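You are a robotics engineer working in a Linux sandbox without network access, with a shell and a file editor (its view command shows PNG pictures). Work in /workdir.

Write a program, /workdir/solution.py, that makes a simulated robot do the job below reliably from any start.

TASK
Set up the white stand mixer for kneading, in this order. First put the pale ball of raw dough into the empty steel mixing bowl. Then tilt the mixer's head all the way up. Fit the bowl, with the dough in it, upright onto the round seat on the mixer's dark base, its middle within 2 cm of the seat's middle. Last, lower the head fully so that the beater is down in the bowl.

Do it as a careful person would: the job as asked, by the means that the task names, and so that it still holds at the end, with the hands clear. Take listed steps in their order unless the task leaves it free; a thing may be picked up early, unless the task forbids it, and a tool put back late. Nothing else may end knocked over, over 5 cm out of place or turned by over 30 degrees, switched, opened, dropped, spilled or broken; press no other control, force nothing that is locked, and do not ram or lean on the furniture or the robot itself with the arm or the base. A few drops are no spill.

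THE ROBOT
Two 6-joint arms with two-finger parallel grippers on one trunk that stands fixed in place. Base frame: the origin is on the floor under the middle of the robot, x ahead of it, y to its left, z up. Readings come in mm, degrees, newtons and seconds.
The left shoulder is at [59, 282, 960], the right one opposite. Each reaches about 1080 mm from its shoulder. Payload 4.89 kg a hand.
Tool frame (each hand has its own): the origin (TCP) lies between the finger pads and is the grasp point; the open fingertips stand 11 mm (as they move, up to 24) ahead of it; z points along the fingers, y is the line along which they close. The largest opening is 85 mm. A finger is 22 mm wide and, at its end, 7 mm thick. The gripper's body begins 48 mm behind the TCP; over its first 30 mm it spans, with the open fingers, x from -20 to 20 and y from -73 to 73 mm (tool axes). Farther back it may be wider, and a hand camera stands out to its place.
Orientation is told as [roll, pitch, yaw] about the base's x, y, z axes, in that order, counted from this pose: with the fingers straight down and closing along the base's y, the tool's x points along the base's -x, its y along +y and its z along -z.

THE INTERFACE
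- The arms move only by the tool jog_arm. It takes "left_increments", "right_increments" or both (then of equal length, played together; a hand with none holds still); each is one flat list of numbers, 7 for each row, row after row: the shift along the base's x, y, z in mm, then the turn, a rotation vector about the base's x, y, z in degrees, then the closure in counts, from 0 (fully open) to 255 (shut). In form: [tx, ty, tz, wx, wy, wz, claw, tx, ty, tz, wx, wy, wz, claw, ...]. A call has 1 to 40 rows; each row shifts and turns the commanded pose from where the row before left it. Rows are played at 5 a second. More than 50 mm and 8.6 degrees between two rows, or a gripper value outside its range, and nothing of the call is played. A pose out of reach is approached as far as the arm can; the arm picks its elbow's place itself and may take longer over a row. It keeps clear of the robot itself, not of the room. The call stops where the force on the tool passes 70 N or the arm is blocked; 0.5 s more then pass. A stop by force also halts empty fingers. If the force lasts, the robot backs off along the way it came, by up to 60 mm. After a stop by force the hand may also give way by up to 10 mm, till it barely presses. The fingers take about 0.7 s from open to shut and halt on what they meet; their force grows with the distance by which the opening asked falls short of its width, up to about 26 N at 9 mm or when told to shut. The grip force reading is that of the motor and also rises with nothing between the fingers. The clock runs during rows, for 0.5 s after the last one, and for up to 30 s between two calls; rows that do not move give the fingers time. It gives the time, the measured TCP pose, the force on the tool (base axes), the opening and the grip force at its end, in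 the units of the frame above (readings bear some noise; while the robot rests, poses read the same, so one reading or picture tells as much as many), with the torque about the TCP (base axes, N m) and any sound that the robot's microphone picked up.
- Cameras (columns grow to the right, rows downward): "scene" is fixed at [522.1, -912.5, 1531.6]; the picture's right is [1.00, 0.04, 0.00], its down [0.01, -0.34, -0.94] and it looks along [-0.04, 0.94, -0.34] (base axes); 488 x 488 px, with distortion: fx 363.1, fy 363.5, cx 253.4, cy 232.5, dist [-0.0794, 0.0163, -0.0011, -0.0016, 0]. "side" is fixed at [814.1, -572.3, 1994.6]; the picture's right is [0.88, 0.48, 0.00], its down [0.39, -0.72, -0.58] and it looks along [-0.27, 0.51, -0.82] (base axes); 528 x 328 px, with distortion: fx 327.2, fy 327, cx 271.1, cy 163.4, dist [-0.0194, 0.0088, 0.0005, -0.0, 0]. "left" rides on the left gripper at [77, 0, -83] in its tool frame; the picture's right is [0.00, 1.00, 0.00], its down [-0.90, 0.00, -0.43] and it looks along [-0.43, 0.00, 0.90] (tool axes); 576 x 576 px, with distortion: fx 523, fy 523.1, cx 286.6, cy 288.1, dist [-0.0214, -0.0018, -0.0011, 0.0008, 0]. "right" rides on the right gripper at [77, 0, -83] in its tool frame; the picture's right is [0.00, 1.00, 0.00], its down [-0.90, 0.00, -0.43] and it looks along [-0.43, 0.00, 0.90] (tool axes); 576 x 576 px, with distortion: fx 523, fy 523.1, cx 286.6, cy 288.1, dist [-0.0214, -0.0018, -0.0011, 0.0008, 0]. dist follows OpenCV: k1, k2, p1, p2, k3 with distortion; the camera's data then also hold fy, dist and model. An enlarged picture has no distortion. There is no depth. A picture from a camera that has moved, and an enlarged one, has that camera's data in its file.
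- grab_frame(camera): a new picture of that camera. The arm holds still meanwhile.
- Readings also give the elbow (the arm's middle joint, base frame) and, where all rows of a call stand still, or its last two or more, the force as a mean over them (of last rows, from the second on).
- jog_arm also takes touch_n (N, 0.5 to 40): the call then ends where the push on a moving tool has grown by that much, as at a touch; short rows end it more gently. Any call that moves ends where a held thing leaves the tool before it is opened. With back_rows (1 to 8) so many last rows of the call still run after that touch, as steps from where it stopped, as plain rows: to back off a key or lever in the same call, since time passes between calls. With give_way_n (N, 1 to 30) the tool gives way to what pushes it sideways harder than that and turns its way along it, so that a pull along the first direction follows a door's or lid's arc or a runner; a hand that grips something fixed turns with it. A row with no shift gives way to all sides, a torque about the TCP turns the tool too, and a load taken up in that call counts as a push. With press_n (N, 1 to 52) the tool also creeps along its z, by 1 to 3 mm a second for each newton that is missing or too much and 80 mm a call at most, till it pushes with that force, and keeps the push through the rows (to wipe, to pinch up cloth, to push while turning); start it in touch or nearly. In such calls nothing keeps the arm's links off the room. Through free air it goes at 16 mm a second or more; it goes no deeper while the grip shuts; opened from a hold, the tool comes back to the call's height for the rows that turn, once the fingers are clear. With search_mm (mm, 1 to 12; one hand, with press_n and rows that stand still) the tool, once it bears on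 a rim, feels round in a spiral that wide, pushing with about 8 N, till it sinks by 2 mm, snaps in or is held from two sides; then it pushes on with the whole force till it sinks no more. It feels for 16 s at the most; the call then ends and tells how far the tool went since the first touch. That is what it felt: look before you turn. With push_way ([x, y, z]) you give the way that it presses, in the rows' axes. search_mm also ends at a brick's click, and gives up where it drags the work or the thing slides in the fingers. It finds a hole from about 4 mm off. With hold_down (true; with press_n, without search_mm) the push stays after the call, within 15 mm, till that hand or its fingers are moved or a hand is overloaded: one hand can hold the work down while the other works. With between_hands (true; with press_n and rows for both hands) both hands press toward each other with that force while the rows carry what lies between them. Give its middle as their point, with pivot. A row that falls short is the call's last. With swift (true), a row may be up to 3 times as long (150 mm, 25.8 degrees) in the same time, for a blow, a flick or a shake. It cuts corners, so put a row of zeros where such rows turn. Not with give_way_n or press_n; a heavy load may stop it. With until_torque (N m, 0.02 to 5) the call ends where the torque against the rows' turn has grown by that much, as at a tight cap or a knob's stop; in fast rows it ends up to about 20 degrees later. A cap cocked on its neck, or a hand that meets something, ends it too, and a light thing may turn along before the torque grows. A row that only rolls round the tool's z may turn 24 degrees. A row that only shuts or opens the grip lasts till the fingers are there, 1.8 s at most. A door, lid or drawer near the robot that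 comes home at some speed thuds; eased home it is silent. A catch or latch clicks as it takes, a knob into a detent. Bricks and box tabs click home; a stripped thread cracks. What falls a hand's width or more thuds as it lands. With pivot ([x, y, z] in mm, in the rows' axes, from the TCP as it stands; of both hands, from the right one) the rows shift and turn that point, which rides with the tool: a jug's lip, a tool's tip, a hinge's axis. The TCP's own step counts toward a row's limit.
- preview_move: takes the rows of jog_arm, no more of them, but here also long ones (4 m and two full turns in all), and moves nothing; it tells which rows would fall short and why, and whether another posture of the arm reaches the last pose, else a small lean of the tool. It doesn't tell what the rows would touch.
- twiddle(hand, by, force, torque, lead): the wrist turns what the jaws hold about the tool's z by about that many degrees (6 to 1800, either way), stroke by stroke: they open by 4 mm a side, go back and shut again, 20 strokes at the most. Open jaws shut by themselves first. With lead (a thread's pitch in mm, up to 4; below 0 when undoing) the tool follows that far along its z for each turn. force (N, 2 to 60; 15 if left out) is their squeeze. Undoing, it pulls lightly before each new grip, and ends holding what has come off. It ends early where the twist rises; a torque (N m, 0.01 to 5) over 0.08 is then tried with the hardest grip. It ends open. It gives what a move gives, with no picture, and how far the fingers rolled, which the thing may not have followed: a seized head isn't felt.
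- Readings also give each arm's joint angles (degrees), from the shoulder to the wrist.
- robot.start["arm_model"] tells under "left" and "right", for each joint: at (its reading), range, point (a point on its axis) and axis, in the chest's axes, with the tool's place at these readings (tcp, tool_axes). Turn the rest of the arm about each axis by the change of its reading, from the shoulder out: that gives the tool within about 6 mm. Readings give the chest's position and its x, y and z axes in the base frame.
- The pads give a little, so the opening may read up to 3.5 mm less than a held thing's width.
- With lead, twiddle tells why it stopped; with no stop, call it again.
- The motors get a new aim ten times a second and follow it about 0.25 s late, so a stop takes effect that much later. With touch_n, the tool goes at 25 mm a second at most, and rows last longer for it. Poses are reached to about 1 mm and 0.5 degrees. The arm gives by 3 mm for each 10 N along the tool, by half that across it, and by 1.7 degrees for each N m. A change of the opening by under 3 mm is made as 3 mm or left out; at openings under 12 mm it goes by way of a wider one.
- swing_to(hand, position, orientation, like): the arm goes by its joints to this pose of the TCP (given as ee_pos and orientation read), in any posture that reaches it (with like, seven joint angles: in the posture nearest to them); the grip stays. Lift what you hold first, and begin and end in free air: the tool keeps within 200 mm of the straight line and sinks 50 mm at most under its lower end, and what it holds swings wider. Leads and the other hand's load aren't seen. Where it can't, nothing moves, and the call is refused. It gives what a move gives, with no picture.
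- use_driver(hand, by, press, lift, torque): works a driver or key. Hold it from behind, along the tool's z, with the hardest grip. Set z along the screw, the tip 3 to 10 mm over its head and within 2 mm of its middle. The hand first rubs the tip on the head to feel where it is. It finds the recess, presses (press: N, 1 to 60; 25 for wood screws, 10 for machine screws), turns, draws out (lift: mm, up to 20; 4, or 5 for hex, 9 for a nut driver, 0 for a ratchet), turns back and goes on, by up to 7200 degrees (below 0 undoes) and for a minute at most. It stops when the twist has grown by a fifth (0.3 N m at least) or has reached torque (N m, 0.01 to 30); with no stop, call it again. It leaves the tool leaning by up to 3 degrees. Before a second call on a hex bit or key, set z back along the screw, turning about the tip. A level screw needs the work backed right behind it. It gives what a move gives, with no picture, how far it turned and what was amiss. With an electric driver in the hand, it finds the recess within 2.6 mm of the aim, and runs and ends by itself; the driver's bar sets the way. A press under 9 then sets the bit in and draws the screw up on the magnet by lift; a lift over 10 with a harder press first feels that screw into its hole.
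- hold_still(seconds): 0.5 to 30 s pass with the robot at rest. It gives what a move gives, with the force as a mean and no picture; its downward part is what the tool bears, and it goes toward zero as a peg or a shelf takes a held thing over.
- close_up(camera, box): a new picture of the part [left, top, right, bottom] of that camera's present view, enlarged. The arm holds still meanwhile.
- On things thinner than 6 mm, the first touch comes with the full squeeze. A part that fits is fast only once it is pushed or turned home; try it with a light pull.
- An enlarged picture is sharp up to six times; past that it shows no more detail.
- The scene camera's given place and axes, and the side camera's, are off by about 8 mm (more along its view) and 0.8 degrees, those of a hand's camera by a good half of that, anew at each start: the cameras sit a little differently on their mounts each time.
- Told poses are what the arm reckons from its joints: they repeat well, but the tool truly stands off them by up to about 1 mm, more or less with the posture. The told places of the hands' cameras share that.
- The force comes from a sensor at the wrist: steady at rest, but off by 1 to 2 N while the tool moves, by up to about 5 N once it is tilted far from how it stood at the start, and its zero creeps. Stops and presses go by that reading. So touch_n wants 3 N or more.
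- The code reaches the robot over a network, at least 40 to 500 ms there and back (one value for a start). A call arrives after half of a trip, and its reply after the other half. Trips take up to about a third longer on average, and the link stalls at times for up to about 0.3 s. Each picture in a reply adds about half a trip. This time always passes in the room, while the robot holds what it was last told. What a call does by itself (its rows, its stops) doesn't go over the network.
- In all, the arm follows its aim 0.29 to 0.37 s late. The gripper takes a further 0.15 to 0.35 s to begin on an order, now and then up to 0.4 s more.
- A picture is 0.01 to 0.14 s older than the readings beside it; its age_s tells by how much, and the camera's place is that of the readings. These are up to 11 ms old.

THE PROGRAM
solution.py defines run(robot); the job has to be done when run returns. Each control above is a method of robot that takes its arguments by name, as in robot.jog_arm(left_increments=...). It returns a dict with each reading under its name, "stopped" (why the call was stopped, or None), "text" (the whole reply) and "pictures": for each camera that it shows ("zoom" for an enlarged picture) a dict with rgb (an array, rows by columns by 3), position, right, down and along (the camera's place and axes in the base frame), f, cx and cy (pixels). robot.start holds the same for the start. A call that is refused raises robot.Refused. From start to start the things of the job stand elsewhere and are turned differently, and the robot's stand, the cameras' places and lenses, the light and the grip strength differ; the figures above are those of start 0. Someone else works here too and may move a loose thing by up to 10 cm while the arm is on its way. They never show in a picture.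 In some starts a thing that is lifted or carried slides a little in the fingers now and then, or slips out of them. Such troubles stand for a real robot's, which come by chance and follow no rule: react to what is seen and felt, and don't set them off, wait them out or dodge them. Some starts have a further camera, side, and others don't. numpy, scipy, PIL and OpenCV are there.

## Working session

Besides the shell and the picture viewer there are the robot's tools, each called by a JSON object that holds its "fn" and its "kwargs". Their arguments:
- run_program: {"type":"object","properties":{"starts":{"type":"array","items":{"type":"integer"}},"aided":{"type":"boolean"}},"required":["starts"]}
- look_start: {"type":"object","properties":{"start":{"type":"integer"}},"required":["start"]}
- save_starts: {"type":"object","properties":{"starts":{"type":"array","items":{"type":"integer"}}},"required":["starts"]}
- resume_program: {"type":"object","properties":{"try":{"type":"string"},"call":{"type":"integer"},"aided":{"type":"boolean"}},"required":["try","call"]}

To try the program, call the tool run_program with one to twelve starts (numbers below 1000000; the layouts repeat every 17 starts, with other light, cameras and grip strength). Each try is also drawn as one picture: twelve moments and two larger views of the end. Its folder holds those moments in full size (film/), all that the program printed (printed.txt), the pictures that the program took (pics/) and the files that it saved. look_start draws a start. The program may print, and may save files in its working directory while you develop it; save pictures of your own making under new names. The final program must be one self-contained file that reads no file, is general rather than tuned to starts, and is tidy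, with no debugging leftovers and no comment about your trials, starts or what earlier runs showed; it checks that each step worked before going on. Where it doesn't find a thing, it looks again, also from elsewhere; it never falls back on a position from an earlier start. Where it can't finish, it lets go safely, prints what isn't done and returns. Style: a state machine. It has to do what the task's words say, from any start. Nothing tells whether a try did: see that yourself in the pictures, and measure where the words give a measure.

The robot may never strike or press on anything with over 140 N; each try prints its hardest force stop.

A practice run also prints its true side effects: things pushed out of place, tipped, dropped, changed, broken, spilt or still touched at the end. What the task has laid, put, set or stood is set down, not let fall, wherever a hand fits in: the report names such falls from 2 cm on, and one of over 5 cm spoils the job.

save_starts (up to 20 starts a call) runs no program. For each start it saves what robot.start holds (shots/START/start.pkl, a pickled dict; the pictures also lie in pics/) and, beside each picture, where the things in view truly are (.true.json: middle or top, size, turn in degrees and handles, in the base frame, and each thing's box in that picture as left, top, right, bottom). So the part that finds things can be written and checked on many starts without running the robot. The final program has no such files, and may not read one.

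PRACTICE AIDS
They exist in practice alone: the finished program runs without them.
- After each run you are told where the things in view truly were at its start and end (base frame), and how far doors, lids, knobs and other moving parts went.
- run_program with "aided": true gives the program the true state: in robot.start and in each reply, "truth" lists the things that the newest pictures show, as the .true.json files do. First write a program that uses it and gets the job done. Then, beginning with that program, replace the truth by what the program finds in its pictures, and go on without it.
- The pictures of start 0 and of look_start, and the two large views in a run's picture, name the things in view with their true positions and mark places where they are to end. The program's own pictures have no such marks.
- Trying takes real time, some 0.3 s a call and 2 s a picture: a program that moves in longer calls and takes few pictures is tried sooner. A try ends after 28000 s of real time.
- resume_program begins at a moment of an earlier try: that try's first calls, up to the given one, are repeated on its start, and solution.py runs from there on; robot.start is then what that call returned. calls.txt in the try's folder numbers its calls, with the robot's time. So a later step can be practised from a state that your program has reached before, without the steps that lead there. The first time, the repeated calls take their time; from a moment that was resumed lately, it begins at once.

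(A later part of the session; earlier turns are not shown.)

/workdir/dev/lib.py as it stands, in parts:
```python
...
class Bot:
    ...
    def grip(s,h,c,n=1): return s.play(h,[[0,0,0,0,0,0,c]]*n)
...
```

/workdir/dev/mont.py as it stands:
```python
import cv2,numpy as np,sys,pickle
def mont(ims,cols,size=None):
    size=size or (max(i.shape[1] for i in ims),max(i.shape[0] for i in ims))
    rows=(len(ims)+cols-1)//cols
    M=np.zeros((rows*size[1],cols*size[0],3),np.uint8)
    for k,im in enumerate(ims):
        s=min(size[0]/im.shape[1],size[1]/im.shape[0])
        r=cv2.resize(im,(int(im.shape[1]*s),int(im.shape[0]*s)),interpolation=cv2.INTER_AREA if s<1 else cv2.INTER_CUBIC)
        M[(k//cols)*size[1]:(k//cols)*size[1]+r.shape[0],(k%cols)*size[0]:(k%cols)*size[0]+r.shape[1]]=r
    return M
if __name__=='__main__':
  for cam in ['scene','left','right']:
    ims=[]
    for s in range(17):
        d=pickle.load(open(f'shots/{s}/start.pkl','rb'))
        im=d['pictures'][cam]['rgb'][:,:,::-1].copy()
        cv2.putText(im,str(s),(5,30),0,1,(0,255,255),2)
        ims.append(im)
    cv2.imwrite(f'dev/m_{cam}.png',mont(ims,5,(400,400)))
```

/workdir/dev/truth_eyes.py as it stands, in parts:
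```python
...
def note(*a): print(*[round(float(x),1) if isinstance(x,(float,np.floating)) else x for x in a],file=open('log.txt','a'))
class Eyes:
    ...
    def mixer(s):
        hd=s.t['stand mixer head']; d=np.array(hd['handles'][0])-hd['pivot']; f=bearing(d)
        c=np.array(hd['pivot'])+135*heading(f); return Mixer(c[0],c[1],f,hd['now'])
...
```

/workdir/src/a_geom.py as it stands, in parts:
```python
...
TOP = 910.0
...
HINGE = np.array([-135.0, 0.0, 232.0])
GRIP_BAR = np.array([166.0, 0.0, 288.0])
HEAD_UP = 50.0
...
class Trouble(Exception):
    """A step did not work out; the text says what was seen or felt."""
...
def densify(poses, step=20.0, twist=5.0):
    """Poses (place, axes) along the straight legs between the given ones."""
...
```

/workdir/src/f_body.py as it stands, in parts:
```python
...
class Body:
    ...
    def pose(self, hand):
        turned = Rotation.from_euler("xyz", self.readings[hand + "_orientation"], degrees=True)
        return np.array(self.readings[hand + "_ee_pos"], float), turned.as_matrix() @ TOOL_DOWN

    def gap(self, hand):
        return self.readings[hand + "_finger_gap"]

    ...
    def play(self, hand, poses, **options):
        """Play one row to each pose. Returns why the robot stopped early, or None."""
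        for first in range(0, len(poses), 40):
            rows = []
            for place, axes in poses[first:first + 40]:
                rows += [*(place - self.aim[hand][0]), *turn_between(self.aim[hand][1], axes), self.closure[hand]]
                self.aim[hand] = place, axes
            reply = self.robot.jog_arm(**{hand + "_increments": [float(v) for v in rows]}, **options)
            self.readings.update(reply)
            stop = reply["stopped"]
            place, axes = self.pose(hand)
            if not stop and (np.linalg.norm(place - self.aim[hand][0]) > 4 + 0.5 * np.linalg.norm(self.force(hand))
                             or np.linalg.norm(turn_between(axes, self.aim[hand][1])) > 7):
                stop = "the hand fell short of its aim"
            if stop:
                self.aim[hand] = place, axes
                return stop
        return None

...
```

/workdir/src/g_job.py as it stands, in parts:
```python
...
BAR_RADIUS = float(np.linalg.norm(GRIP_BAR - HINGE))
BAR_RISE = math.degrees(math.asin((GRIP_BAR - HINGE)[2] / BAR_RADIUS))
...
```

```bash
cd /workdir; cat src/g_job.py dev/truth_eyes.py
```

```text
# ---------------------------------------------------------------- the job

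BAR_RADIUS = float(np.linalg.norm(GRIP_BAR - HINGE))
BAR_RISE = math.degrees(math.asin((GRIP_BAR - HINGE)[2] / BAR_RADIUS))
SEAT_AIM = SEAT + [3, 0, 0]
SEATED_WITHIN = 10.0


class Job:
    """The state machine: each state does one step, checks it, and names the next state."""

    def __init__(self, robot):
        self.body = Body(robot)
        self.eyes = Eyes(self.body)
        self.room = None
        self.dough = None

    @property
    def mixer(self):
        return self.room.mixer

    @property
    def bowl(self):
        return self.room.bowl

    # -- looking

    def view(self, hand, target, side, rise, distance, spin=0):
        """Bring a hand's camera as near as may be to the asked side of a target and take a picture."""
        options = list(itertools.product(range(-90, 91, 15), (0, -10, 10, -20, 20, -30), (0, -60, 60, 130, 200),
                                         (0, -35, 35)))
        options.sort(key=lambda o: abs(o[0]) + 1.5 * abs(o[1]) + 0.2 * abs(o[2]) + 0.5 * abs(o[3]))
        arm, room = self.body.arms[hand], self.body.room_for(hand, self.room)
        poses = []
        for more_side, more_rise, farther, more_spin in options:
            up = math.radians(min(rise + more_rise, 88))
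            place = target + (distance + farther) * (math.cos(up) * heading(side + more_side) + math.sin(up) * Z)
            poses.append(camera_pose(place, target, spin + more_spin))
        q = postures(arm, poses)
        good = (room.clearance(arm, q, gripper(85)) > 45) & (arm.slack(q) > 6)
        self.body.set_gap(hand, 85)
        for index in np.flatnonzero(good)[:60:10]:
            if self.body.travel(hand, self.room, poses[index]):
                return [self.eyes.shoot(hand)]
        return []

    def park(self, hand):
        """Take a hand out of the other's way, its camera on the middle of the counter."""
        side = 1 if hand == "left" else -1
        target = self.bowl.foot + 100 * Z if hand == "left" else np.array([750, -200, 1000.0])
        self.body.set_gap(hand, 85)
        if not self.body.travel(hand, self.room, camera_pose(np.array([370, side * 590, 1440.0]), target, 0)):
            raise Trouble(f"the {hand} hand has no way back")

    def look_at_mixer(self, tilt):
        """Find the mixer and its head's tilt anew, and the bowl with it."""
        self.room = replace(self.room, mixer=replace(self.mixer, tilt=tilt))
        target = self.mixer.place(np.array([40, 0, 170 + 1.2 * tilt]))
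        views = []
        for hand in sorted(HANDS, key=lambda h: -self.body.pose(h)[0][0]):
            views += self.view(hand, target, 135 if hand == "left" else 215, 35, 620)
        self.room = self.eyes.find_mixer_and_bowl(views, self.room)

    def look_at_bowl(self):
        """Find the bowl, its ear and the dough in it from above."""
        target = self.bowl.foot + 110 * Z
        views = []
        for hand in sorted(HANDS, key=lambda h: -self.body.pose(h)[0][0]):
            views += self.view(hand, target, 110 if hand == "left" else 240, 68 if hand == "left" else 50, 440)
        self.room = replace(self.room, bowl=self.eyes.find_bowl(views, self.room, with_ear=True))
        return views

    # -- states

    def survey(self):
        views = []
        for hand, side in zip(HANDS, (1, -1)):
            for place, target, spin in (((400, 300, 1530), (720, 330, 930), 0),
                                        ((400, 330, 1540), (830, 30, 1020), 30)):
                place, target = (np.array(p, float) * [1, side, 1] for p in (place, target))
                pose = camera_pose(place, target, side * spin)
                if self.room is None:
                    self.body.move(hand, [pose], FAST)
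                elif not self.body.travel(hand, self.room, pose):
                    continue
                views.append(self.eyes.shoot(hand))
        self.room, self.dough = self.eyes.find_all(views)
        return "put_dough"

    def dough_plan(self):
        for hand in sorted(HANDS, key=lambda h: abs(self.body.arms[h].base[1] * self.body.arms[h].mirror[1] - self.dough[1])):
            arm = self.body.arms[hand]
            entries, gaps = plan_dough_entry(arm, self.room, self.bowl)
            grips = plan_dough_grips(arm, self.room, self.dough)
            if gaps[0] < 6 or not grips:
                continue
            for entry in entries[gaps > gaps[0] - 3][:24:6]:
                end = (dough_entry(self.bowl, entry)[0], entry)
                rolls = postures(arm, [end, *grips])[:, 5]
                costs = np.abs(rolls[1:] - rolls[0]) + [8 * math.degrees(math.acos(min(1, -a[2, 2]))) for _, a in grips]
                for index in np.argsort(costs)[:2]:
                    if plan_dough_carry(arm, self.room, raised(grips[index], 80), end):
                        return hand, grips[index][1], entry
        return None

    def make_room(self):
        """Set the bowl where a hand with the dough can reach into it."""
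        hand = "left" if self.dough[1] > 0 else "right"
        self.look_at_bowl()
        spots = [replace(self.bowl, x=self.room.edge + inset, y=self.bowl.y + shift, z=TOP)
                 for inset in (70, 100, 140) for shift in range(-180, 181, 30)]
        spots = [spot for spot in spots if bowl_clearance(self.room, replace(spot, ear=90)) > 20]
        gaps = [min(11, plan_dough_entry(self.body.arms[hand], self.room, spot)[1][0]) for spot in spots]
        ranked = sorted(zip(gaps, spots), key=lambda o: 0.02 * np.linalg.norm(o[1].foot - self.bowl.foot) - o[0])
        for gap, spot in ranked[:5]:
            plan = gap > 7 and plan_bowl_move(self.body.arms, self.room, self.bowl, spot.foot)
            if plan:
                self.carry_bowl(*plan)
                self.look_at_bowl()
                return "put_dough"
        raise Trouble("there is no place for the bowl where the dough can be put in")

    def put_dough(self):
        body = self.body
        plan = self.dough_plan()
        if plan is None:
            return "make_room"
        hand, axes, entry = plan
        self.park(other(hand))
        self.pick_dough(hand, axes)

        arm = body.arms[hand]
        way = plan_dough_carry(arm, self.room, body.aim[hand], (dough_entry(self.bowl, entry)[0], entry))
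        if way is None:
            raise Trouble("there is no way to carry the dough to the bowl")
        body.move(hand, way[1:])
        for _ in range(3):
            before = self.bowl
            self.room = replace(self.room, bowl=self.eyes.find_bowl([self.eyes.shoot(other(hand))], self.room))
            if np.linalg.norm(self.bowl.foot - before.foot) < 15:
                break
            entries, gaps = plan_dough_entry(arm, self.room, self.bowl)
            entry = entries[0]
            if gaps[0] < 0 or not body.travel(hand, self.room, (dough_entry(self.bowl, entry)[0], entry), DOUGH_HELD):
                raise Trouble("the bowl has been moved out of reach")
        above, mouth, bottom = ((place, entry) for place in dough_entry(self.bowl, entry))
        body.move(hand, [above, mouth], GENTLE)
        body.feel(hand, [raised(bottom, -10)], 6)
        note("dough down", body.pose(hand)[0], body.force(hand))
        body.set_gap(hand, GAP_DOUGH)
        body.move(hand, [mouth, above], GENTLE)

        views = self.look_at_bowl()
        if not self.eyes.dough_in_bowl(views, self.room):
            raise Trouble("the dough is not seen in the bowl")
        return "raise_head"

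    def pick_dough(self, hand, axes):
        body = self.body
        body.set_gap(hand, 85)
        for _ in range(4):
            if not body.travel(hand, self.room, backed((self.dough, axes), 150)):
                raise Trouble("there is no way to the dough")
            before, self.dough = self.dough, self.eyes.find_dough([self.eyes.shoot(hand)], self.room, self.dough)
            if np.linalg.norm(self.dough - before) < 20:
                break
        grip = (self.dough + 3 * Z, axes)
        body.move(hand, [backed(grip, 50)])
        empty = body.resting_force(hand)
        body.feel(hand, [grip], 22)
        body.set_gap(hand, 17)
        body.resting_force(hand)
        body.move(hand, [backed(grip, 30), raised(grip, 80)], GENTLE)
        weight = (empty - body.resting_force(hand))[2]
        note("dough weight", weight, body.gap(hand), body.readings[hand + "_grip_force"])
        if weight < 2:
            raise Trouble("the dough did not come up with the fingers")

    def raise_head(self):
        self.look_at_mixer(self.mixer.tilt)
        self.swing_head(+1)
        self.look_at_mixer(HEAD_UP)
        if self.mixer.tilt < HEAD_UP - 3:
            raise Trouble(f"the head is seen at {self.mixer.tilt:.0f} degrees only")
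        return "seat_bowl"

    def lower_head(self):
        self.swing_head(-1)
        self.look_at_mixer(0)
        if self.mixer.tilt > 2:
            raise Trouble(f"the head is still seen at {self.mixer.tilt:.0f} degrees")
        return "done"

    def swing_head(self, way):
        """Take the head by its bar and bring it to its upper (+1) or lower (-1) stop."""
        body = self.body
        for grip in plan_bar_grips(body.arms, self.room)[:12]:
            hand = grip.hand
            self.park(other(hand))
            body.set_gap(hand, GAP_BAR)
            if body.travel(hand, self.room, backed(grip.pose(self.mixer), 90)):
                break
        else:
            raise Trouble("no hand can reach the head's bar")
        note(grip)
        self.eyes.shoot(hand)
        hold = grip.pose(self.mixer)
        body.move(hand, [backed(hold, 30)])
        empty = body.resting_force(hand)
        if body.feel(hand, [hold], 6):
            body.move(hand, [backed(body.aim[hand], 4)], SLOW)
        body.set_gap(hand, 0)
        if not 6 < body.gap(hand) < 22:
            raise Trouble("the fingers did not close on the head's bar")
        self.follow_arc(grip, way, empty)
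        body.set_gap(hand, GAP_BAR)
        body.move(hand, [backed(body.aim[hand], 30), backed(body.aim[hand], 90)], GENTLE)

    def follow_arc(self, grip, way, empty):
        """Lead the bar round the hinge in small steps, yielding across the arc, until the stop is felt."""
        body, hand = self.body, grip.hand
        rough = []
        stalled = 0
        for _ in range(120):
            place, _ = body.pose(hand)
            bar = place - grip.pose(self.mixer)[0] + self.mixer.place(GRIP_BAR, head=True)
            rise = math.asin(np.clip((bar[2] - TOP - HINGE[2]) / BAR_RADIUS, -1, 1))
            tilt = math.degrees(rise) - BAR_RISE
            self.room = replace(self.room, mixer=replace(self.mixer, tilt=float(np.clip(tilt, 0, HEAD_UP))))
            outward = math.cos(rise) * self.mixer.forward + math.sin(rise) * Z
            onward = way * np.cross(outward, self.mixer.sideways)
            force = body.force(hand) - empty
            push = -force @ onward
            left = HEAD_UP - tilt if way > 0 else tilt
            usual = np.median(rough[-4:]) if rough else 0
            note("  tilt %.1f push %.1f out %.1f side %.1f gap %.1f" % (tilt, push, force @ outward, force @ self.mixer.sideways, body.gap(hand)))
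            if body.gap(hand) < 5:
                raise Trouble("the bar has left the fingers")
            if push > 56 or (left < 7 and stalled >= 2 and push > usual + 18):
                break
            step = 9.0 if left > 9 and push < 30 else 3.0
            shift = (step * onward + np.clip(force @ outward / 6, -4, 4) * outward
                     + np.clip(force @ self.mixer.sideways / 10, -2, 2) * self.mixer.sideways)
            ahead = replace(self.mixer, tilt=self.mixer.tilt + way * math.degrees(step / BAR_RADIUS))
            goal = (body.aim[hand][0] + shift, grip.pose(ahead)[1])
            body.play(hand, densify([body.aim[hand], goal], 3.5)[1:])
            if (body.pose(hand)[0] - place) @ onward < 0.35 * step:
                stalled += 1
            else:
                stalled = 0
                rough.append(push)
        for _ in range(4):
            force = body.force(hand) - empty
            if np.linalg.norm(force) > 6:
                body.play(hand, [(body.aim[hand][0] + force / 7, body.aim[hand][1])] * 2)
        if left > 7:
            raise Trouble(f"the head is stuck at {tilt:.0f} degrees")

    def seat_bowl(self):
        self.look_at_bowl()
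        plan = plan_bowl_move(self.body.arms, self.room, self.bowl, self.mixer.place(SEAT_AIM),
                              lambda goal: ear_clears_column(self.mixer, goal))
        if plan is None:
            raise Trouble("there is no way to bring the bowl to the seat")
        self.carry_bowl(*plan)
        self.look_at_mixer(self.mixer.tilt)
        off = self.mixer.local(self.bowl.foot) - SEAT
        note("bowl off", off)
        if np.linalg.norm(off) > SEATED_WITHIN:
            return "seat_bowl"
        return "lower_head"

    def carry_bowl(self, grip, stations):
        """Pinch the bowl's rim, take it along the stations and set it down under the last."""
        body, hand = self.body, grip.hand
        note(grip, stations[-1])
        self.park(other(hand))
        body.set_gap(hand, GAP_RIM)
        hold = grip.pose(self.bowl)
        if not body.travel(hand, self.room, backed(hold, 80)):
            raise Trouble("there is no way to the bowl's rim")
        seen = self.eyes.find_bowl([self.eyes.shoot(hand), self.eyes.shoot(other(hand))], self.room)
        moved = np.linalg.norm(seen.foot - self.bowl.foot)
        self.room = replace(self.room, bowl=seen)
        if moved > 14:
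            raise Trouble("the bowl has been moved")
        hold = grip.pose(self.bowl)
        body.move(hand, [backed(hold, 50)])
        empty = body.resting_force(hand)
        if body.feel(hand, [hold], 6):
            raise Trouble("a finger has met the bowl's rim")
        body.set_gap(hand, 0)
        if not 2 < body.gap(hand) < 16:
            raise Trouble("the fingers did not close on the bowl's rim")
        body.move(hand, [raised(hold, stations[0].z - self.bowl.z)], SLOW)
        weight = (empty - body.resting_force(hand))[2]
        note("bowl weight", weight, body.gap(hand), body.readings[hand + "_grip_force"], body.readings[hand + "_ft_torque"])
        self.eyes.shoot(other(hand))
        if weight < 3:
            raise Trouble("the bowl did not come up with the fingers")
        body.move(hand, [grip.pose(station) for station in stations[1:]], GENTLE)
        self.room = replace(self.room, bowl=stations[-1])
        self.eyes.shoot(other(hand))
        self.set_down(hand, weight)
        body.set_gap(hand, GAP_RIM)
        self.room = replace(self.room, bowl=replace(self.bowl, z=self.bowl.z - 22))
        body.move(hand, [backed(body.aim[hand], 65)], GENTLE)

    def set_down(self, hand, weight):
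        body = self.body
        loaded = body.resting_force(hand)[2]
        body.feel(hand, [raised(body.aim[hand], -45)], 4)
        for _ in range(12):
            note("  set down", body.pose(hand)[0], body.force(hand), body.readings[hand + "_ft_torque"], body.gap(hand))
            if body.force(hand)[2] - loaded > weight - 1:
                return
            body.play(hand, [raised(body.aim[hand], -1.5)])


def run(robot):
    job = Job(robot)
    state = "survey"
    for _ in range(10):
        if state == "done":
            break
        note("STATE", state, job.body.readings["time"])
        state = getattr(job, state)()

import pickle
np.set_printoptions(precision=1,suppress=True,linewidth=170)
def note(*a): print(*[round(float(x),1) if isinstance(x,(float,np.floating)) else x for x in a],file=open('log.txt','a'))
class Eyes:
    def __init__(s,body):
        s.body=body; s.t={}; s.n=0; s.take(body.robot.start); s.d0=np.array(s.t['ball of dough']['centre'])
    def take(s,rep):
        for t in rep['truth']: s.t[t['name']+('_top' if 'top' in t else '')]=t
    def shoot(s,hand):
        rep=s.body.robot.grab_frame(camera=hand); s.take(rep); s.n+=1
        p=dict(rep['pictures'][hand]); p.update(hand=hand,truth=dict(s.t),fresh=[t['name'] for t in rep['truth']],readings={k:v for k,v in s.body.readings.items() if k not in('pictures','truth')},n=s.n)
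        import traceback; p['by']=[f.name for f in traceback.extract_stack()[-5:-1]]
        pickle.dump(p,open('v%02d.pkl'%s.n,'wb'))
        return p
    def mixer(s):
        hd=s.t['stand mixer head']; d=np.array(hd['handles'][0])-hd['pivot']; f=bearing(d)
        c=np.array(hd['pivot'])+135*heading(f); return Mixer(c[0],c[1],f,hd['now'])
    def bowl(s):
        b=s.t['mixer bowl']; p=np.array(b['centre']); e=bearing(np.array(b['handles'][0])-p); p=p-18.3*heading(e)
        return Bowl(p[0],p[1],p[2]-75,e)
    def find_all(s,views):
        x,y=s.d0[0]+138,s.d0[1]+838
        return Room(s.d0[0]-155,s.mixer(),s.bowl(),(((x-92,y-92,900),(x+92,y+92,1165)),((x-18,y-142,960),(x+18,y,1130)))),np.array(s.t['ball of dough']['centre'])
    def find_mixer_and_bowl(s,views,room): return replace(room,mixer=s.mixer(),bowl=s.bowl())
    def find_bowl(s,views,room,with_ear=False): return s.bowl()
    def find_dough(s,views,room,near): return np.array(s.t['ball of dough']['centre'])
    def dough_in_bowl(s,views,room): return np.linalg.norm((np.array(s.t['ball of dough']['centre'])-room.bowl.foot)[:2])<50
```

```bash
cd /workdir; ls runs runs/006_start0 runs/006_start8; cat runs/006_start0/log.txt | head -70; cat dev/common.py dev/fake.py dev/m.py; nproc; free -g
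```

```text
runs:
002_start0
003_start10
004_start10
005_start10
006_start0
006_start8

runs/006_start0:
calls.txt
film
film.png
log.txt
pics
printed.txt
solution.py
v01.pkl
v02.pkl
v03.pkl
v04.pkl
v05.pkl
v06.pkl
v07.pkl
v08.pkl
v09.pkl
v10.pkl
v11.pkl

runs/006_start8:
calls.txt
film
film.png
log.txt
pics
printed.txt
solution.py
v01.pkl
v02.pkl
v03.pkl
v04.pkl
v05.pkl
v06.pkl
v07.pkl
v08.pkl
v09.pkl
v10.pkl
v11.pkl
STATE survey 0.0
STATE put_dough 14.2
dough weight 4.2 20.8 10.6
dough down [625.8 219.2 977.5] [-0.7  0.  -0.1]
STATE raise_head 79.6
BarGrip(hand='right', flip=1, skew=0, pitch_down=10, pitch_up=-15)
  tilt 0.0 push -3.0 out -1.1 side -0.1 gap 10.8
  tilt 1.0 push 10.7 out -0.7 side 0.3 gap 10.5
  tilt 2.8 push 9.9 out -0.7 side 0.1 gap 10.5
  tilt 4.9 push 7.4 out -2.0 side 0.0 gap 10.5
  tilt 6.3 push 7.4 out -1.4 side -2.9 gap 10.5
  tilt 8.1 push 7.8 out -2.2 side -0.5 gap 10.5
  tilt 9.9 push 6.4 out -1.3 side 0.2 gap 10.5
  tilt 11.5 push 7.6 out 0.4 side 0.2 gap 10.5
  tilt 13.1 push 7.6 out -2.1 side -0.1 gap 10.5
  tilt 14.8 push 7.6 out -0.9 side 0.4 gap 10.5
  tilt 16.4 push 7.7 out -0.2 side 0.9 gap 10.5
  tilt 18.1 push 7.1 out 0.3 side -2.3 gap 10.5
  tilt 19.8 push 7.5 out -0.9 side -0.4 gap 10.5
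  tilt 21.4 push 7.5 out -0.6 side 0.4 gap 10.5
  tilt 23.0 push 7.7 out -1.2 side -2.0 gap 10.5
  tilt 24.8 push 7.0 out -1.4 side 0.4 gap 10.5
  tilt 26.5 push 7.1 out -0.9 side -0.0 gap 10.5
  tilt 28.2 push 6.6 out -1.3 side -0.3 gap 10.5
  tilt 29.9 push 7.3 out -0.9 side 0.8 gap 10.5
  tilt 31.5 push 7.2 out -2.2 side 1.2 gap 10.5
  tilt 33.4 push 6.6 out -3.1 side -2.5 gap 10.8
  tilt 34.8 push 6.6 out -1.3 side -0.6 gap 10.8
  tilt 36.6 push 6.5 out -1.0 side -0.4 gap 10.8
  tilt 38.2 push 6.6 out -0.1 side 0.0 gap 10.8
  tilt 40.1 push 6.1 out -0.9 side 0.6 gap 10.8
  tilt 41.7 push 6.4 out -0.8 side -0.6 gap 10.8
  tilt 42.4 push 6.2 out -1.0 side -0.8 gap 10.8
  tilt 43.0 push 5.7 out -0.9 side 0.1 gap 10.8
  tilt 43.5 push 5.9 out -1.7 side -0.4 gap 10.8
  tilt 44.1 push 6.1 out -0.6 side -1.2 gap 10.8
  tilt 44.7 push 6.2 out -0.7 side -0.7 gap 10.8
  tilt 45.2 push 5.3 out -1.0 side -0.8 gap 10.8
  tilt 45.7 push 5.1 out 0.5 side -0.9 gap 10.8
  tilt 46.4 push 4.9 out -1.6 side -0.5 gap 10.8
  tilt 46.9 push 4.1 out 0.2 side -1.1 gap 10.8
  tilt 47.5 push 3.1 out 0.4 side 3.1 gap 10.8
  tilt 47.9 push 2.7 out 1.0 side 0.7 gap 10.8
  tilt 48.6 push 2.3 out 1.2 side -0.5 gap 10.8
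  tilt 49.1 push 2.0 out 2.3 side -1.1 gap 10.8
  tilt 49.6 push 2.9 out 1.3 side -0.9 gap 10.8
  tilt 50.2 push 6.2 out 0.7 side -0.1 gap 10.8
  tilt 50.1 push 14.9 out 0.3 side 1.1 gap 10.8
  tilt 50.5 push 15.8 out -1.4 side 1.1 gap 10.8
  tilt 50.8 push 15.7 out -1.9 side 0.0 gap 10.8
  tilt 51.2 push 15.2 out -1.9 side 0.3 gap 10.8
  tilt 51.6 push 15.2 out -1.9 side 0.3 gap 10.8
  tilt 51.9 push 15.5 out -2.4 side 0.3 gap 10.8
  tilt 52.2 push 15.5 out -3.8 side 0.3 gap 10.8
  tilt 52.6 push 15.1 out -3.4 side 0.5 gap 10.8
  tilt 52.9 push 14.6 out -1.6 side 0.9 gap 10.8
  tilt 53.3 push 15.1 out -3.5 side 1.6 gap 10.8
  tilt 53.7 push 14.4 out -3.7 side 1.5 gap 10.8
  tilt 54.1 push 15.2 out -4.6 side 1.7 gap 10.8
  tilt 54.3 push 14.2 out -3.8 side 1.6 gap 10.8
  tilt 54.6 push 14.5 out -2.5 side -1.8 gap 10.8
  tilt 55.1 push 14.5 out -4.5 side 0.8 gap 10.8
  tilt 55.3 push 13.8 out -4.1 side 0.8 gap 10.8
  tilt 55.6 push 14.0 out -3.9 side -2.1 gap 10.8
  tilt 56.0 push 14.2 out -3.8 side -0.4 gap 10.8
  tilt 56.1 push 13.3 out -4.1 side 0.0 gap 10.8
  tilt 56.5 push 13.5 out -4.2 side -0.2 gap 10.8
  tilt 56.7 push 13.7 out -3.9 side 0.1 gap 10.8
  tilt 57.2 push 13.0 out -3.3 side 0.2 gap 10.8
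  tilt 57.5 push 12.9 out -3.7 side 0.6 gap 10.8
import glob,json,pickle,sys
src=''.join(open(f).read() for f in sorted(glob.glob('/workdir/src/*.py')))
exec(compile(src,'all','exec'))
np.set_printoptions(precision=1,suppress=True,linewidth=170)
def things(s):
    seen={}
    for f in glob.glob(f'/workdir/shots/{s}/pics/*.true.json'):
        for t in json.load(open(f))['things']: seen[t['name']+('_top' if 'top' in t else '')]=t
    return seen
def from_truth(t):
    hd=t['stand mixer head']; d=np.array(hd['handles'][0])-hd['pivot']; f=bearing(d)
    c=np.array(hd['pivot'])+135*heading(f)
    b=t['mixer bowl']; e=b['yaw']; p=np.array(b['centre'])-18.3*heading(e)
    return Mixer(c[0],c[1],f,hd['now']),Bowl(p[0],p[1],b['foot_top_z'][0],e),np.array(t['ball of dough']['centre'])
def layout(s):
    st=pickle.load(open(f'/workdir/shots/{s%17}/start.pkl','rb'))
    m,b,d=from_truth(things(s%17))
    return st,m,b,d,d[0]-155
def kettle_boxes(d):
    x,y=d[0]+138,d[1]+838
    return (((x-92,y-92,900),(x+92,y+92,1165)),((x-18,y-142,960),(x+18,y,1130)))
"kinematic stand-in robot, to catch crashes offline"
import sys,pickle,os
exec(open('/workdir/dev/common.py').read().split("src=")[0])
exec(open('/workdir/solution.py').read())
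import glob,json
class Fake:
    class Refused(Exception): pass
    def __init__(s,n):
        s.start=pickle.load(open(f'/workdir/shots/{n}/start.pkl','rb'))
        s.start['truth']=[t for f in glob.glob(f'/workdir/shots/{n}/pics/*.true.json') for t in json.load(open(f))['things']]
        s.r={k:v for k,v in s.start.items()}; s.b=Body(s); s.p={h:s.b.pose(h) for h in HANDS}
    def grab_frame(s,camera): return dict(truth=[],pictures={camera:{}})
    def jog_arm(s,**k):
        for h in HANDS:
            if h+'_increments' in k:
                rows=np.array(k[h+'_increments']).reshape(-1,7); assert len(rows)<=40
                for r in rows:
                    assert np.linalg.norm(r[:3])<=50 and np.linalg.norm(r[3:6])<=8.6
                    p,R=s.p[h]; s.p[h]=(p+r[:3],Rotation.from_rotvec(r[3:6],degrees=True).as_matrix()@R); s.r['time']+=.2
                    q=postures(s.b.arms[h],[s.p[h]])[0]
                    if np.isnan(q).any(): print('UNREACHABLE',h,s.p[h][0])
                s.r[h+'_ee_pos']=list(s.p[h][0]); s.r[h+'_orientation']=list(Rotation.from_matrix(s.p[h][1]@TOOL_DOWN).as_euler('xyz',degrees=True))
                s.r[h+'_joint angles']=list(np.insert(q,2,0)); s.r[h+'_finger_gap']=max(10,(255-r[6])/3)
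                s.r[h+'_ft_force']=[0,0,-5 if r[6]>190 else 0]
        return dict(s.r,stopped=None)
os.makedirs('/tmp/fk',exist_ok=True); os.chdir('/tmp/fk')
import time
_n=note
for n in map(int,sys.argv[1:]):
    t=time.time(); j=Job(Fake(n)); note=lambda *a:None
    j.eyes.dough_in_bowl=lambda *a:True
    try:
        j.survey(); r=j.put_dough(); 
        if r=='make_room': j.make_room()
        j.look_at_mixer(0); j.look_at_bowl()
        print(n,r,j.body.readings['time'],time.time()-t)
    except Trouble as e: print(n,'TROUBLE',e)
import sys,cv2
sys.path.insert(0,'/workdir/dev')
from mont import mont
import os
out,cols,sz=sys.argv[1],int(sys.argv[2]),int(sys.argv[3])
ims=[]
for f in sys.argv[4:]:
    im=cv2.imread(f); 
    cv2.putText(im,'/'.join(f.split('/')[-2:])[-28:],(5,20),0,0.6*im.shape[1]/500,(0,255,255),1); ims.append(im)
cv2.imwrite(out,mont(ims,cols,(sz,sz)))
2
               total        used        free      shared  buff/cache   available
Mem:               3           0           3           0           0           3
Swap:              0           0           0
```

```bash
cd /workdir; cat runs/006_start8/log.txt | head -60; tail -5 runs/006_start8/calls.txt | cut -c1-400; cat runs/006_start8/printed.txt | tail; sed -n 1,12p runs/006_start8/calls.txt | cut -c1-200
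```

```text
STATE survey 0.0
STATE put_dough 11.2
dough weight 3.1 18.5 8.4
dough down [626.  211.4 974.3] [ 0.1 -1.   0.9]
STATE raise_head 66.3
BarGrip(hand='left', flip=1, skew=65, pitch_down=10, pitch_up=-18)
  tilt 0.2 push -2.1 out 0.3 side -0.1 gap 12.8
  tilt 0.7 push 10.1 out 3.4 side 3.8 gap 12.8
  tilt 2.2 push 11.1 out 1.1 side 2.6 gap 12.8
  tilt 4.0 push 9.1 out 0.6 side 1.9 gap 12.5
  tilt 6.5 push 6.9 out -4.8 side -2.6 gap 12.0
  tilt 8.2 push 6.9 out -4.1 side 0.5 gap 12.0
  tilt 10.2 push 6.5 out -5.1 side -0.2 gap 11.5
  tilt 11.8 push 8.3 out -1.6 side -1.1 gap 11.5
  tilt 13.6 push 8.0 out -2.3 side -1.0 gap 11.2
  tilt 15.2 push 8.1 out -0.7 side 0.8 gap 11.2
  tilt 16.8 push 7.6 out -1.8 side 1.2 gap 10.8
  tilt 18.5 push 7.9 out -1.9 side 1.9 gap 10.8
  tilt 20.2 push 7.7 out -1.7 side -0.3 gap 10.8
  tilt 21.9 push 6.8 out -1.0 side 0.3 gap 10.8
  tilt 23.5 push 6.8 out -1.0 side -0.1 gap 11.2
  tilt 25.1 push 6.8 out -1.6 side 0.1 gap 11.2
  tilt 26.9 push 6.2 out -0.8 side -0.0 gap 11.5
  tilt 28.6 push 6.7 out -1.1 side -0.7 gap 11.5
  tilt 30.4 push 6.4 out -2.9 side -0.2 gap 11.5
  tilt 32.1 push 6.4 out -2.3 side 1.6 gap 12.0
  tilt 33.6 push 6.0 out -1.6 side 1.3 gap 12.0
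  tilt 35.3 push 6.5 out -0.4 side 1.2 gap 12.5
  tilt 37.2 push 6.5 out -1.0 side 0.4 gap 12.5
  tilt 38.9 push 5.7 out -2.2 side 0.5 gap 12.8
  tilt 40.4 push 5.7 out -2.2 side 1.0 gap 12.8
  tilt 42.1 push 6.0 out -1.4 side -0.0 gap 13.2
  tilt 42.8 push 5.1 out -1.1 side 0.4 gap 13.2
  tilt 43.4 push 6.0 out -0.2 side -1.5 gap 13.2
  tilt 44.0 push 5.0 out -1.2 side 0.4 gap 13.2
  tilt 44.5 push 4.1 out 0.4 side -1.7 gap 13.2
  tilt 45.2 push 3.1 out 0.9 side -0.0 gap 13.5
  tilt 45.9 push 3.5 out -0.7 side -0.8 gap 13.5
  tilt 46.3 push 3.0 out -0.2 side -0.0 gap 13.5
  tilt 46.9 push 2.8 out 1.3 side 1.1 gap 13.5
  tilt 47.4 push 2.3 out 1.6 side 1.4 gap 13.5
  tilt 48.0 push 1.4 out 0.6 side -0.0 gap 13.5
  tilt 48.7 push 0.9 out 1.3 side -0.6 gap 13.5
  tilt 49.1 push 2.6 out -0.0 side 1.3 gap 14.0
  tilt 49.4 push 4.9 out -0.4 side 1.0 gap 14.0
  tilt 49.5 push 12.9 out -0.4 side 4.1 gap 14.0
  tilt 49.6 push 15.8 out -0.5 side 3.9 gap 14.0
  tilt 50.1 push 15.2 out -1.4 side 3.7 gap 14.0
  tilt 50.4 push 15.3 out -1.1 side 2.1 gap 14.0
  tilt 50.7 push 15.5 out -4.0 side 3.1 gap 14.0
  tilt 51.1 push 15.3 out -2.1 side 2.2 gap 14.0
  tilt 51.5 push 15.5 out -4.2 side 1.3 gap 14.0
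  tilt 51.6 push 14.6 out -2.7 side 2.0 gap 14.0
  tilt 52.1 push 14.9 out -3.4 side 0.7 gap 14.0
  tilt 52.4 push 15.1 out -3.9 side 0.3 gap 14.0
  tilt 52.9 push 14.0 out -3.4 side 0.3 gap 14.0
  tilt 53.2 push 14.7 out -3.8 side 0.3 gap 14.0
  tilt 53.6 push 14.5 out -3.3 side 0.1 gap 14.0
  tilt 53.8 push 13.7 out -3.8 side -0.1 gap 14.0
  tilt 54.2 push 14.3 out -3.8 side 0.8 gap 14.0
165 213.1 s jog_arm
166 215.2 s jog_arm
167 217.7 s jog_arm
168 220.1 s jog_arm
169 225.8 s jog_arm
             ~~~~~~~~~^^^^^^^^^^^^^^^^^^^^^^^^^^^^^^^^^^^^^^^^^^^^^^^^^^^^^^^
  File "solution.py", line 775, in view
    if self.body.travel(hand, self.room, poses[index]):
       ~~~~~~~~~~~~~~~~^^^^^^^^^^^^^^^^^^^^^^^^^^^^^^^
  File "solution.py", line 697, in travel
    self.move(hand, way[1:], FAST if load is None else STEADY)
    ~~~~~~~~~^^^^^^^^^^^^^^^^^^^^^^^^^^^^^^^^^^^^^^^^^^^^^^^^^
  File "solution.py", line 671, in move
    raise Trouble(f"the {hand} hand stopped on its way: {stop}")
<run_path>.Trouble: the left hand stopped on its way: the hand fell short of its aim
1 2.6 s jog_arm
2 2.7 s grab_frame
3 5.5 s jog_arm
4 5.6 s grab_frame
5 8.3 s jog_arm
6 8.4 s grab_frame
7 11.2 s jog_arm
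8 11.3 s grab_frame
9 14.8 s jog_arm
10 21.3 s jog_arm
11 21.4 s grab_frame
12 23.6 s jog_arm
```

```bash
cd /workdir; python - <<'E'
import re
s=open('src/g_job.py').read()
a=s.index("        rough = []\n"); b=s.index("        for _ in range(4):\n            force = body.force(hand) - empty")
new='''        pushes = []
        firm = 0
        for _ in range(120):
            place, _ = body.pose(hand)
            bar = place - grip.pose(self.mixer)[0] + self.mixer.place(GRIP_BAR, head=True)
            rise = math.asin(np.clip((bar[2] - TOP - HINGE[2]) / BAR_RADIUS, -1, 1))
            tilt = math.degrees(rise) - BAR_RISE
            self.room = replace(self.room, mixer=replace(self.mixer, tilt=float(np.clip(tilt, 0, HEAD_UP))))
            outward = math.cos(rise) * self.mixer.forward + math.sin(rise) * Z
            onward = way * np.cross(outward, self.mixer.sideways)
            force = body.force(hand) - empty
            push = -force @ onward
            left = HEAD_UP - tilt if way > 0 else tilt
            note("  tilt %.1f push %.1f out %.1f side %.1f gap %.1f" % (tilt, push, force @ outward, force @ self.mixer.sideways, body.gap(hand)))
            if body.gap(hand) < 5:
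                raise Trouble("the bar has left the fingers")
            firm = firm + 1 if left < 3.5 and push > min(pushes[-8:], default=0) + STOP_PUSH[way] else 0
            if firm == 2 or left < -2.5 or push > 48:
                break
            pushes.append(push)
            step = 9.0 if left > 5.5 and push < 30 else 2.5
            shift = (step * onward + np.clip(force @ outward / 6, -4, 4) * outward
                     + np.clip(force @ self.mixer.sideways / 10, -2, 2) * self.mixer.sideways)
            ahead = replace(self.mixer, tilt=self.mixer.tilt + way * math.degrees(step / BAR_RADIUS))
            goal = (body.aim[hand][0] + shift, grip.pose(ahead)[1])
            body.play(hand, densify([body.aim[hand], goal], 3.5)[1:])
'''
s=s[:a]+new+s[b:]
s=s.replace("SEATED_WITHIN = 10.0\n","SEATED_WITHIN = 10.0\nSTOP_PUSH = {+1: 8.0, -1: 22.0}\n")
open('src/g_job.py','w').write(s)
s=open('src/f_body.py').read()
s=s.replace("""            if stop:
                self.aim[hand] = place, axes
""","""            if stop:
                note("STOP", stop, place, self.aim[hand][0], self.force(hand), reply["text"][:420] if "touch_n" not in options else "")
                self.aim[hand] = place, axes
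""")
open('src/f_body.py','w').write(s)
E
cat > dev/aided.sh <<'E'
cd /workdir; cat src/a_geom.py src/b_plan.py src/c_ways.py src/f_body.py dev/truth_eyes.py src/g_job.py > solution.py
E
sh dev/aided.sh; python -m py_compile solution.py
```

```text
(no output)
```

{"fn": "run_program", "kwargs": {"starts": [0,8,1,10], "aided": true}}

```text
start 0: the program ran to its end; ended at 528 s after 247 calls; force stops 0; side effects: none; picture: runs/007_start0/film.png
truly, at the start (base frame, mm): ball of dough middle [680.0, -350.0, 929.0]; mixer bowl top [616.0, 219.0, 916.0], turned 0.0 degrees; stand mixer head middle [715.0, -105.0, 1196.0], turned to -0.0 degrees (shut 0.0, open 50.0); mixer bowl middle [634.0, 219.0, 985.0], turned 0.0 degrees; stand mixer middle [704.0, -106.0, 1022.0], turned -88.0 degrees; kettle switch middle [721.0, 433.0, 948.0], turned to 0.0 degrees (shut 0.0, open 14.0); kettle lid middle [819.0, 485.0, 1125.0], turned to -0.0 degrees (shut 0.0, open 82.0); kettle middle [818.0, 457.0, 1024.0], turned -90.0 degrees
truly, at the end (base frame, mm): ball of dough middle [648.0, -127.0, 986.0]; mixer bowl top [639.0, -111.0, 957.0], turned -66.0 degrees; stand mixer head middle [715.0, -105.0, 1196.0], turned to 0.3 degrees (shut 0.0, open 50.0); mixer bowl middle [646.0, -128.0, 1026.0], turned -66.0 degrees; stand mixer middle [704.0, -106.0, 1022.0], turned -88.0 degrees
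truly, parts that move: stand mixer head turns from 0 (shut) to 50 (open) degrees: -0 at the start, -0 to 50 on the way, 0.3 at the end; kettle switch turns from 0 (shut) to 14 (open) degrees: 0 at the start, 0 to 0 on the way, 0 at the end; kettle lid turns from 0 (shut) to 82 (open) degrees: -0 at the start, -0 to -0 on the way, -0 at the end; stand mixer speed dial turns from 0 (shut) to 120 (open) degrees: 0 at the start, 0 to 0 on the way, 0 at the end; stand mixer beater turns from 0 (shut) to 180 (open) degrees: 0 at the start, -28.2 to 9.9 on the way, -28.2 at the end; top oven counter drawer slides from 0 (shut) to 475 (open) mm: 0 at the start, 0 to 0 on the way, 0 at the end; second oven counter drawer slides from 0 (shut) to 475 (open) mm: 0 at the start, 0 to 0 on the way, 0 at the end

start 8: the program crashed; ended at 356 s after 210 calls; force stops 0; side effects: none; picture: runs/007_start8/film.png
truly, at the start (base frame, mm): ball of dough middle [680.0, -350.0, 929.0]; mixer bowl top [626.0, 204.0, 916.0], turned 0.0 degrees; stand mixer head middle [960.0, 9.0, 1196.0], turned to -0.0 degrees (shut 0.0, open 50.0); mixer bowl middle [644.0, 204.0, 985.0], turned 0.0 degrees; stand mixer middle [958.0, 20.0, 1022.0], turned -172.0 degrees; stand mixer speed dial middle [898.0, -74.0, 1198.0], turned to 0.0 degrees (shut 0.0, open 120.0)
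truly, at the end (base frame, mm): ball of dough middle [952.0, 92.0, 981.0]; mixer bowl top [949.0, 91.0, 957.0], turned 4.0 degrees; stand mixer head middle [960.0, 9.0, 1197.0], turned to 0.7 degrees (shut 0.0, open 50.0); mixer bowl middle [968.0, 92.0, 1026.0], turned 4.0 degrees; stand mixer middle [958.0, 20.0, 1022.0], turned -172.0 degrees; stand mixer beater middle [948.0, 90.0, 1044.0], turned to 42.7 degrees (shut 0.0, open 180.0); stand mixer speed dial middle [898.0, -75.0, 1199.0], turned to 0.0 degrees (shut 0.0, open 120.0); kettle lid middle [819.0, 485.0, 1125.0], turned to -0.0 degrees (shut 0.0, open 82.0); kettle middle [818.0, 457.0, 1024.0], turned -90.0 degrees; kettle base plug middle [1138.0, 270.0, 1080.0], turned -90.0 degrees; kettle switch middle [721.0, 433.0, 948.0], turned to 0.0 degrees (shut 0.0, open 14.0); kettle base cord middle [1054.0, 361.0, 934.0]; kettle base middle [818.0, 488.0, 921.0], turned -90.0 degrees
truly, parts that move: stand mixer head turns from 0 (shut) to 50 (open) degrees: -0 at the start, -0 to 50 on the way, 0.7 at the end; stand mixer speed dial turns from 0 (shut) to 120 (open) degrees: 0 at the start, 0 to 0 on the way, 0 at the end; kettle switch turns from 0 (shut) to 14 (open) degrees: 0 at the start, 0 to 0 on the way, 0 at the end; kettle lid turns from 0 (shut) to 82 (open) degrees: -0 at the start, -0 to -0 on the way, -0 at the end; stand mixer beater turns from 0 (shut) to 180 (open) degrees: 0 at the start, 0 to 42.7 on the way, 42.7 at the end; top oven counter drawer slides from 0 (shut) to 475 (open) mm: 0 at the start, 0 to 0 on the way, 0 at the end; second oven counter drawer slides from 0 (shut) to 475 (open) mm: 0 at the start, 0 to 0 on the way, 0 at the end
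Traceback (most recent call last):
  File "solution.py", line 1057, in run
    state = getattr(job, state)()
  File "solution.py", line 922, in lower_head
    self.swing_head(-1)
    ~~~~~~~~~~~~~~~^^^^
  File "solution.py", line 951, in swing_head
    body.move(hand, [backed(body.aim[hand], 30), backed(body.aim[hand], 90)], GENTLE)
    ~~~~~~~~~^^^^^^^^^^^^^^^^^^^^^^^^^^^^^^^^^^^^^^^^^^^^^^^^^^^^^^^^^^^^^^^^^^^^^^^^
  File "solution.py", line 672, in move
    raise Trouble(f"the {hand} hand stopped on its way: {stop}")
<run_path>.Trouble: the left hand stopped on its way: the hand fell short of its aim

start 1: the program ran to its end; ended at 318 s after 192 calls; force stops 0; side effects: none; picture: runs/007_start1/film.png
truly, at the start (base frame, mm): ball of dough middle [680.0, -450.0, 929.0]; mixer bowl top [625.0, 58.0, 916.0], turned 0.0 degrees; stand mixer head middle [949.0, -179.0, 1196.0], turned to -0.0 degrees (shut 0.0, open 50.0); mixer bowl middle [643.0, 58.0, 985.0], turned 0.0 degrees; stand mixer middle [949.0, -190.0, 1022.0], turned -2.0 degrees; kettle lid middle [819.0, 385.0, 1125.0], turned to -0.0 degrees (shut 0.0, open 82.0); kettle switch middle [721.0, 333.0, 948.0], turned to 0.0 degrees (shut 0.0, open 14.0); kettle middle [818.0, 357.0, 1024.0], turned -90.0 degrees; kettle base middle [818.0, 388.0, 921.0], turned -90.0 degrees
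truly, at the end (base frame, mm): ball of dough middle [956.0, -251.0, 984.0]; mixer bowl top [943.0, -258.0, 957.0], turned 1.0 degrees; stand mixer head middle [949.0, -179.0, 1197.0], turned to 0.4 degrees (shut 0.0, open 50.0); mixer bowl middle [961.0, -258.0, 1026.0], turned 1.0 degrees; stand mixer middle [949.0, -190.0, 1022.0], turned -2.0 degrees; stand mixer speed dial middle [1025.0, -107.0, 1198.0], turned to 0.0 degrees (shut 0.0, open 120.0); kettle lid middle [819.0, 385.0, 1125.0], turned to -0.0 degrees (shut 0.0, open 82.0)
truly, parts that move: stand mixer head turns from 0 (shut) to 50 (open) degrees: -0 at the start, -0 to 50 on the way, 0.4 at the end; kettle lid turns from 0 (shut) to 82 (open) degrees: -0 at the start, -0 to -0 on the way, -0 at the end; kettle switch turns from 0 (shut) to 14 (open) degrees: 0 at the start, 0 to 0 on the way, 0 at the end; stand mixer beater turns from 0 (shut) to 180 (open) degrees: 0 at the start, -23.3 to 0.1 on the way, -23.2 at the end; stand mixer speed dial turns from 0 (shut) to 120 (open) degrees: 0 at the start, 0 to 0 on the way, 0 at the end; top oven counter drawer slides from 0 (shut) to 475 (open) mm: 0 at the start, 0 to 0 on the way, 0 at the end; second oven counter drawer slides from 0 (shut) to 475 (open) mm: 0 at the start, 0 to 0 on the way, 0 at the end

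start 10: the program crashed; ended at 144 s after 81 calls; force stops 0; side effects: none; picture: runs/007_start10/film.png
truly, at the start (base frame, mm): ball of dough middle [680.0, -400.0, 929.0]; mixer bowl top [626.0, 170.0, 916.0], turned 0.0 degrees; stand mixer head middle [948.0, -111.0, 1196.0], turned to -0.0 degrees (shut 0.0, open 50.0); mixer bowl middle [644.0, 170.0, 985.0], turned 0.0 degrees; stand mixer middle [937.0, -112.0, 1022.0], turned -87.0 degrees; kettle lid middle [819.0, 435.0, 1125.0], turned to -0.0 degrees (shut 0.0, open 82.0); kettle switch middle [721.0, 383.0, 948.0], turned to 0.0 degrees (shut 0.0, open 14.0); kettle middle [818.0, 407.0, 1024.0], turned -90.0 degrees; stand mixer beater middle [867.0, -116.0, 1041.0], turned to 0.0 degrees (shut 0.0, open 180.0)
truly, at the end (base frame, mm): ball of dough middle [629.0, 181.0, 948.0]; mixer bowl top [626.0, 170.0, 916.0], turned 0.0 degrees; stand mixer head middle [1004.0, -117.0, 1272.0], turned to 50.0 degrees (shut 0.0, open 50.0); mixer bowl middle [644.0, 170.0, 985.0], turned 0.0 degrees; stand mixer middle [908.0, -117.0, 1022.0], turned -90.0 degrees; stand mixer beater middle [834.0, -117.0, 1234.0], turned to 0.0 degrees (shut 0.0, open 180.0); stand mixer speed dial middle [1054.0, -190.0, 1216.0], turned to 0.0 degrees (shut 0.0, open 120.0)
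truly, parts that move: stand mixer head turns from 0 (shut) to 50 (open) degrees: -0 at the start, -0 to 50 on the way, 50 at the end; kettle lid turns from 0 (shut) to 82 (open) degrees: -0 at the start, -0 to -0 on the way, -0 at the end; kettle switch turns from 0 (shut) to 14 (open) degrees: 0 at the start, 0 to 0 on the way, 0 at the end; stand mixer beater turns from 0 (shut) to 180 (open) degrees: 0 at the start, 0 to 0 on the way, 0 at the end; stand mixer speed dial turns from 0 (shut) to 120 (open) degrees: 0 at the start, 0 to 0 on the way, 0 at the end; top oven counter drawer slides from 0 (shut) to 475 (open) mm: 0 at the start, 0 to 0 on the way, 0 at the end; second oven counter drawer slides from 0 (shut) to 475 (open) mm: 0 at the start, 0 to 0 on the way, 0 at the end
Traceback (most recent call last):
  File "solution.py", line 1057, in run
    state = getattr(job, state)()
  File "solution.py", line 915, in raise_head
    self.swing_head(+1)
    ~~~~~~~~~~~~~~~^^^^
  File "solution.py", line 951, in swing_head
    body.move(hand, [backed(body.aim[hand], 30), backed(body.aim[hand], 90)], GENTLE)
    ~~~~~~~~~^^^^^^^^^^^^^^^^^^^^^^^^^^^^^^^^^^^^^^^^^^^^^^^^^^^^^^^^^^^^^^^^^^^^^^^^
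  File "solution.py", line 672, in move
    raise Trouble(f"the {hand} hand stopped on its way: {stop}")
<run_path>.Trouble: the right hand stopped on its way: the hand fell short of its aim
```

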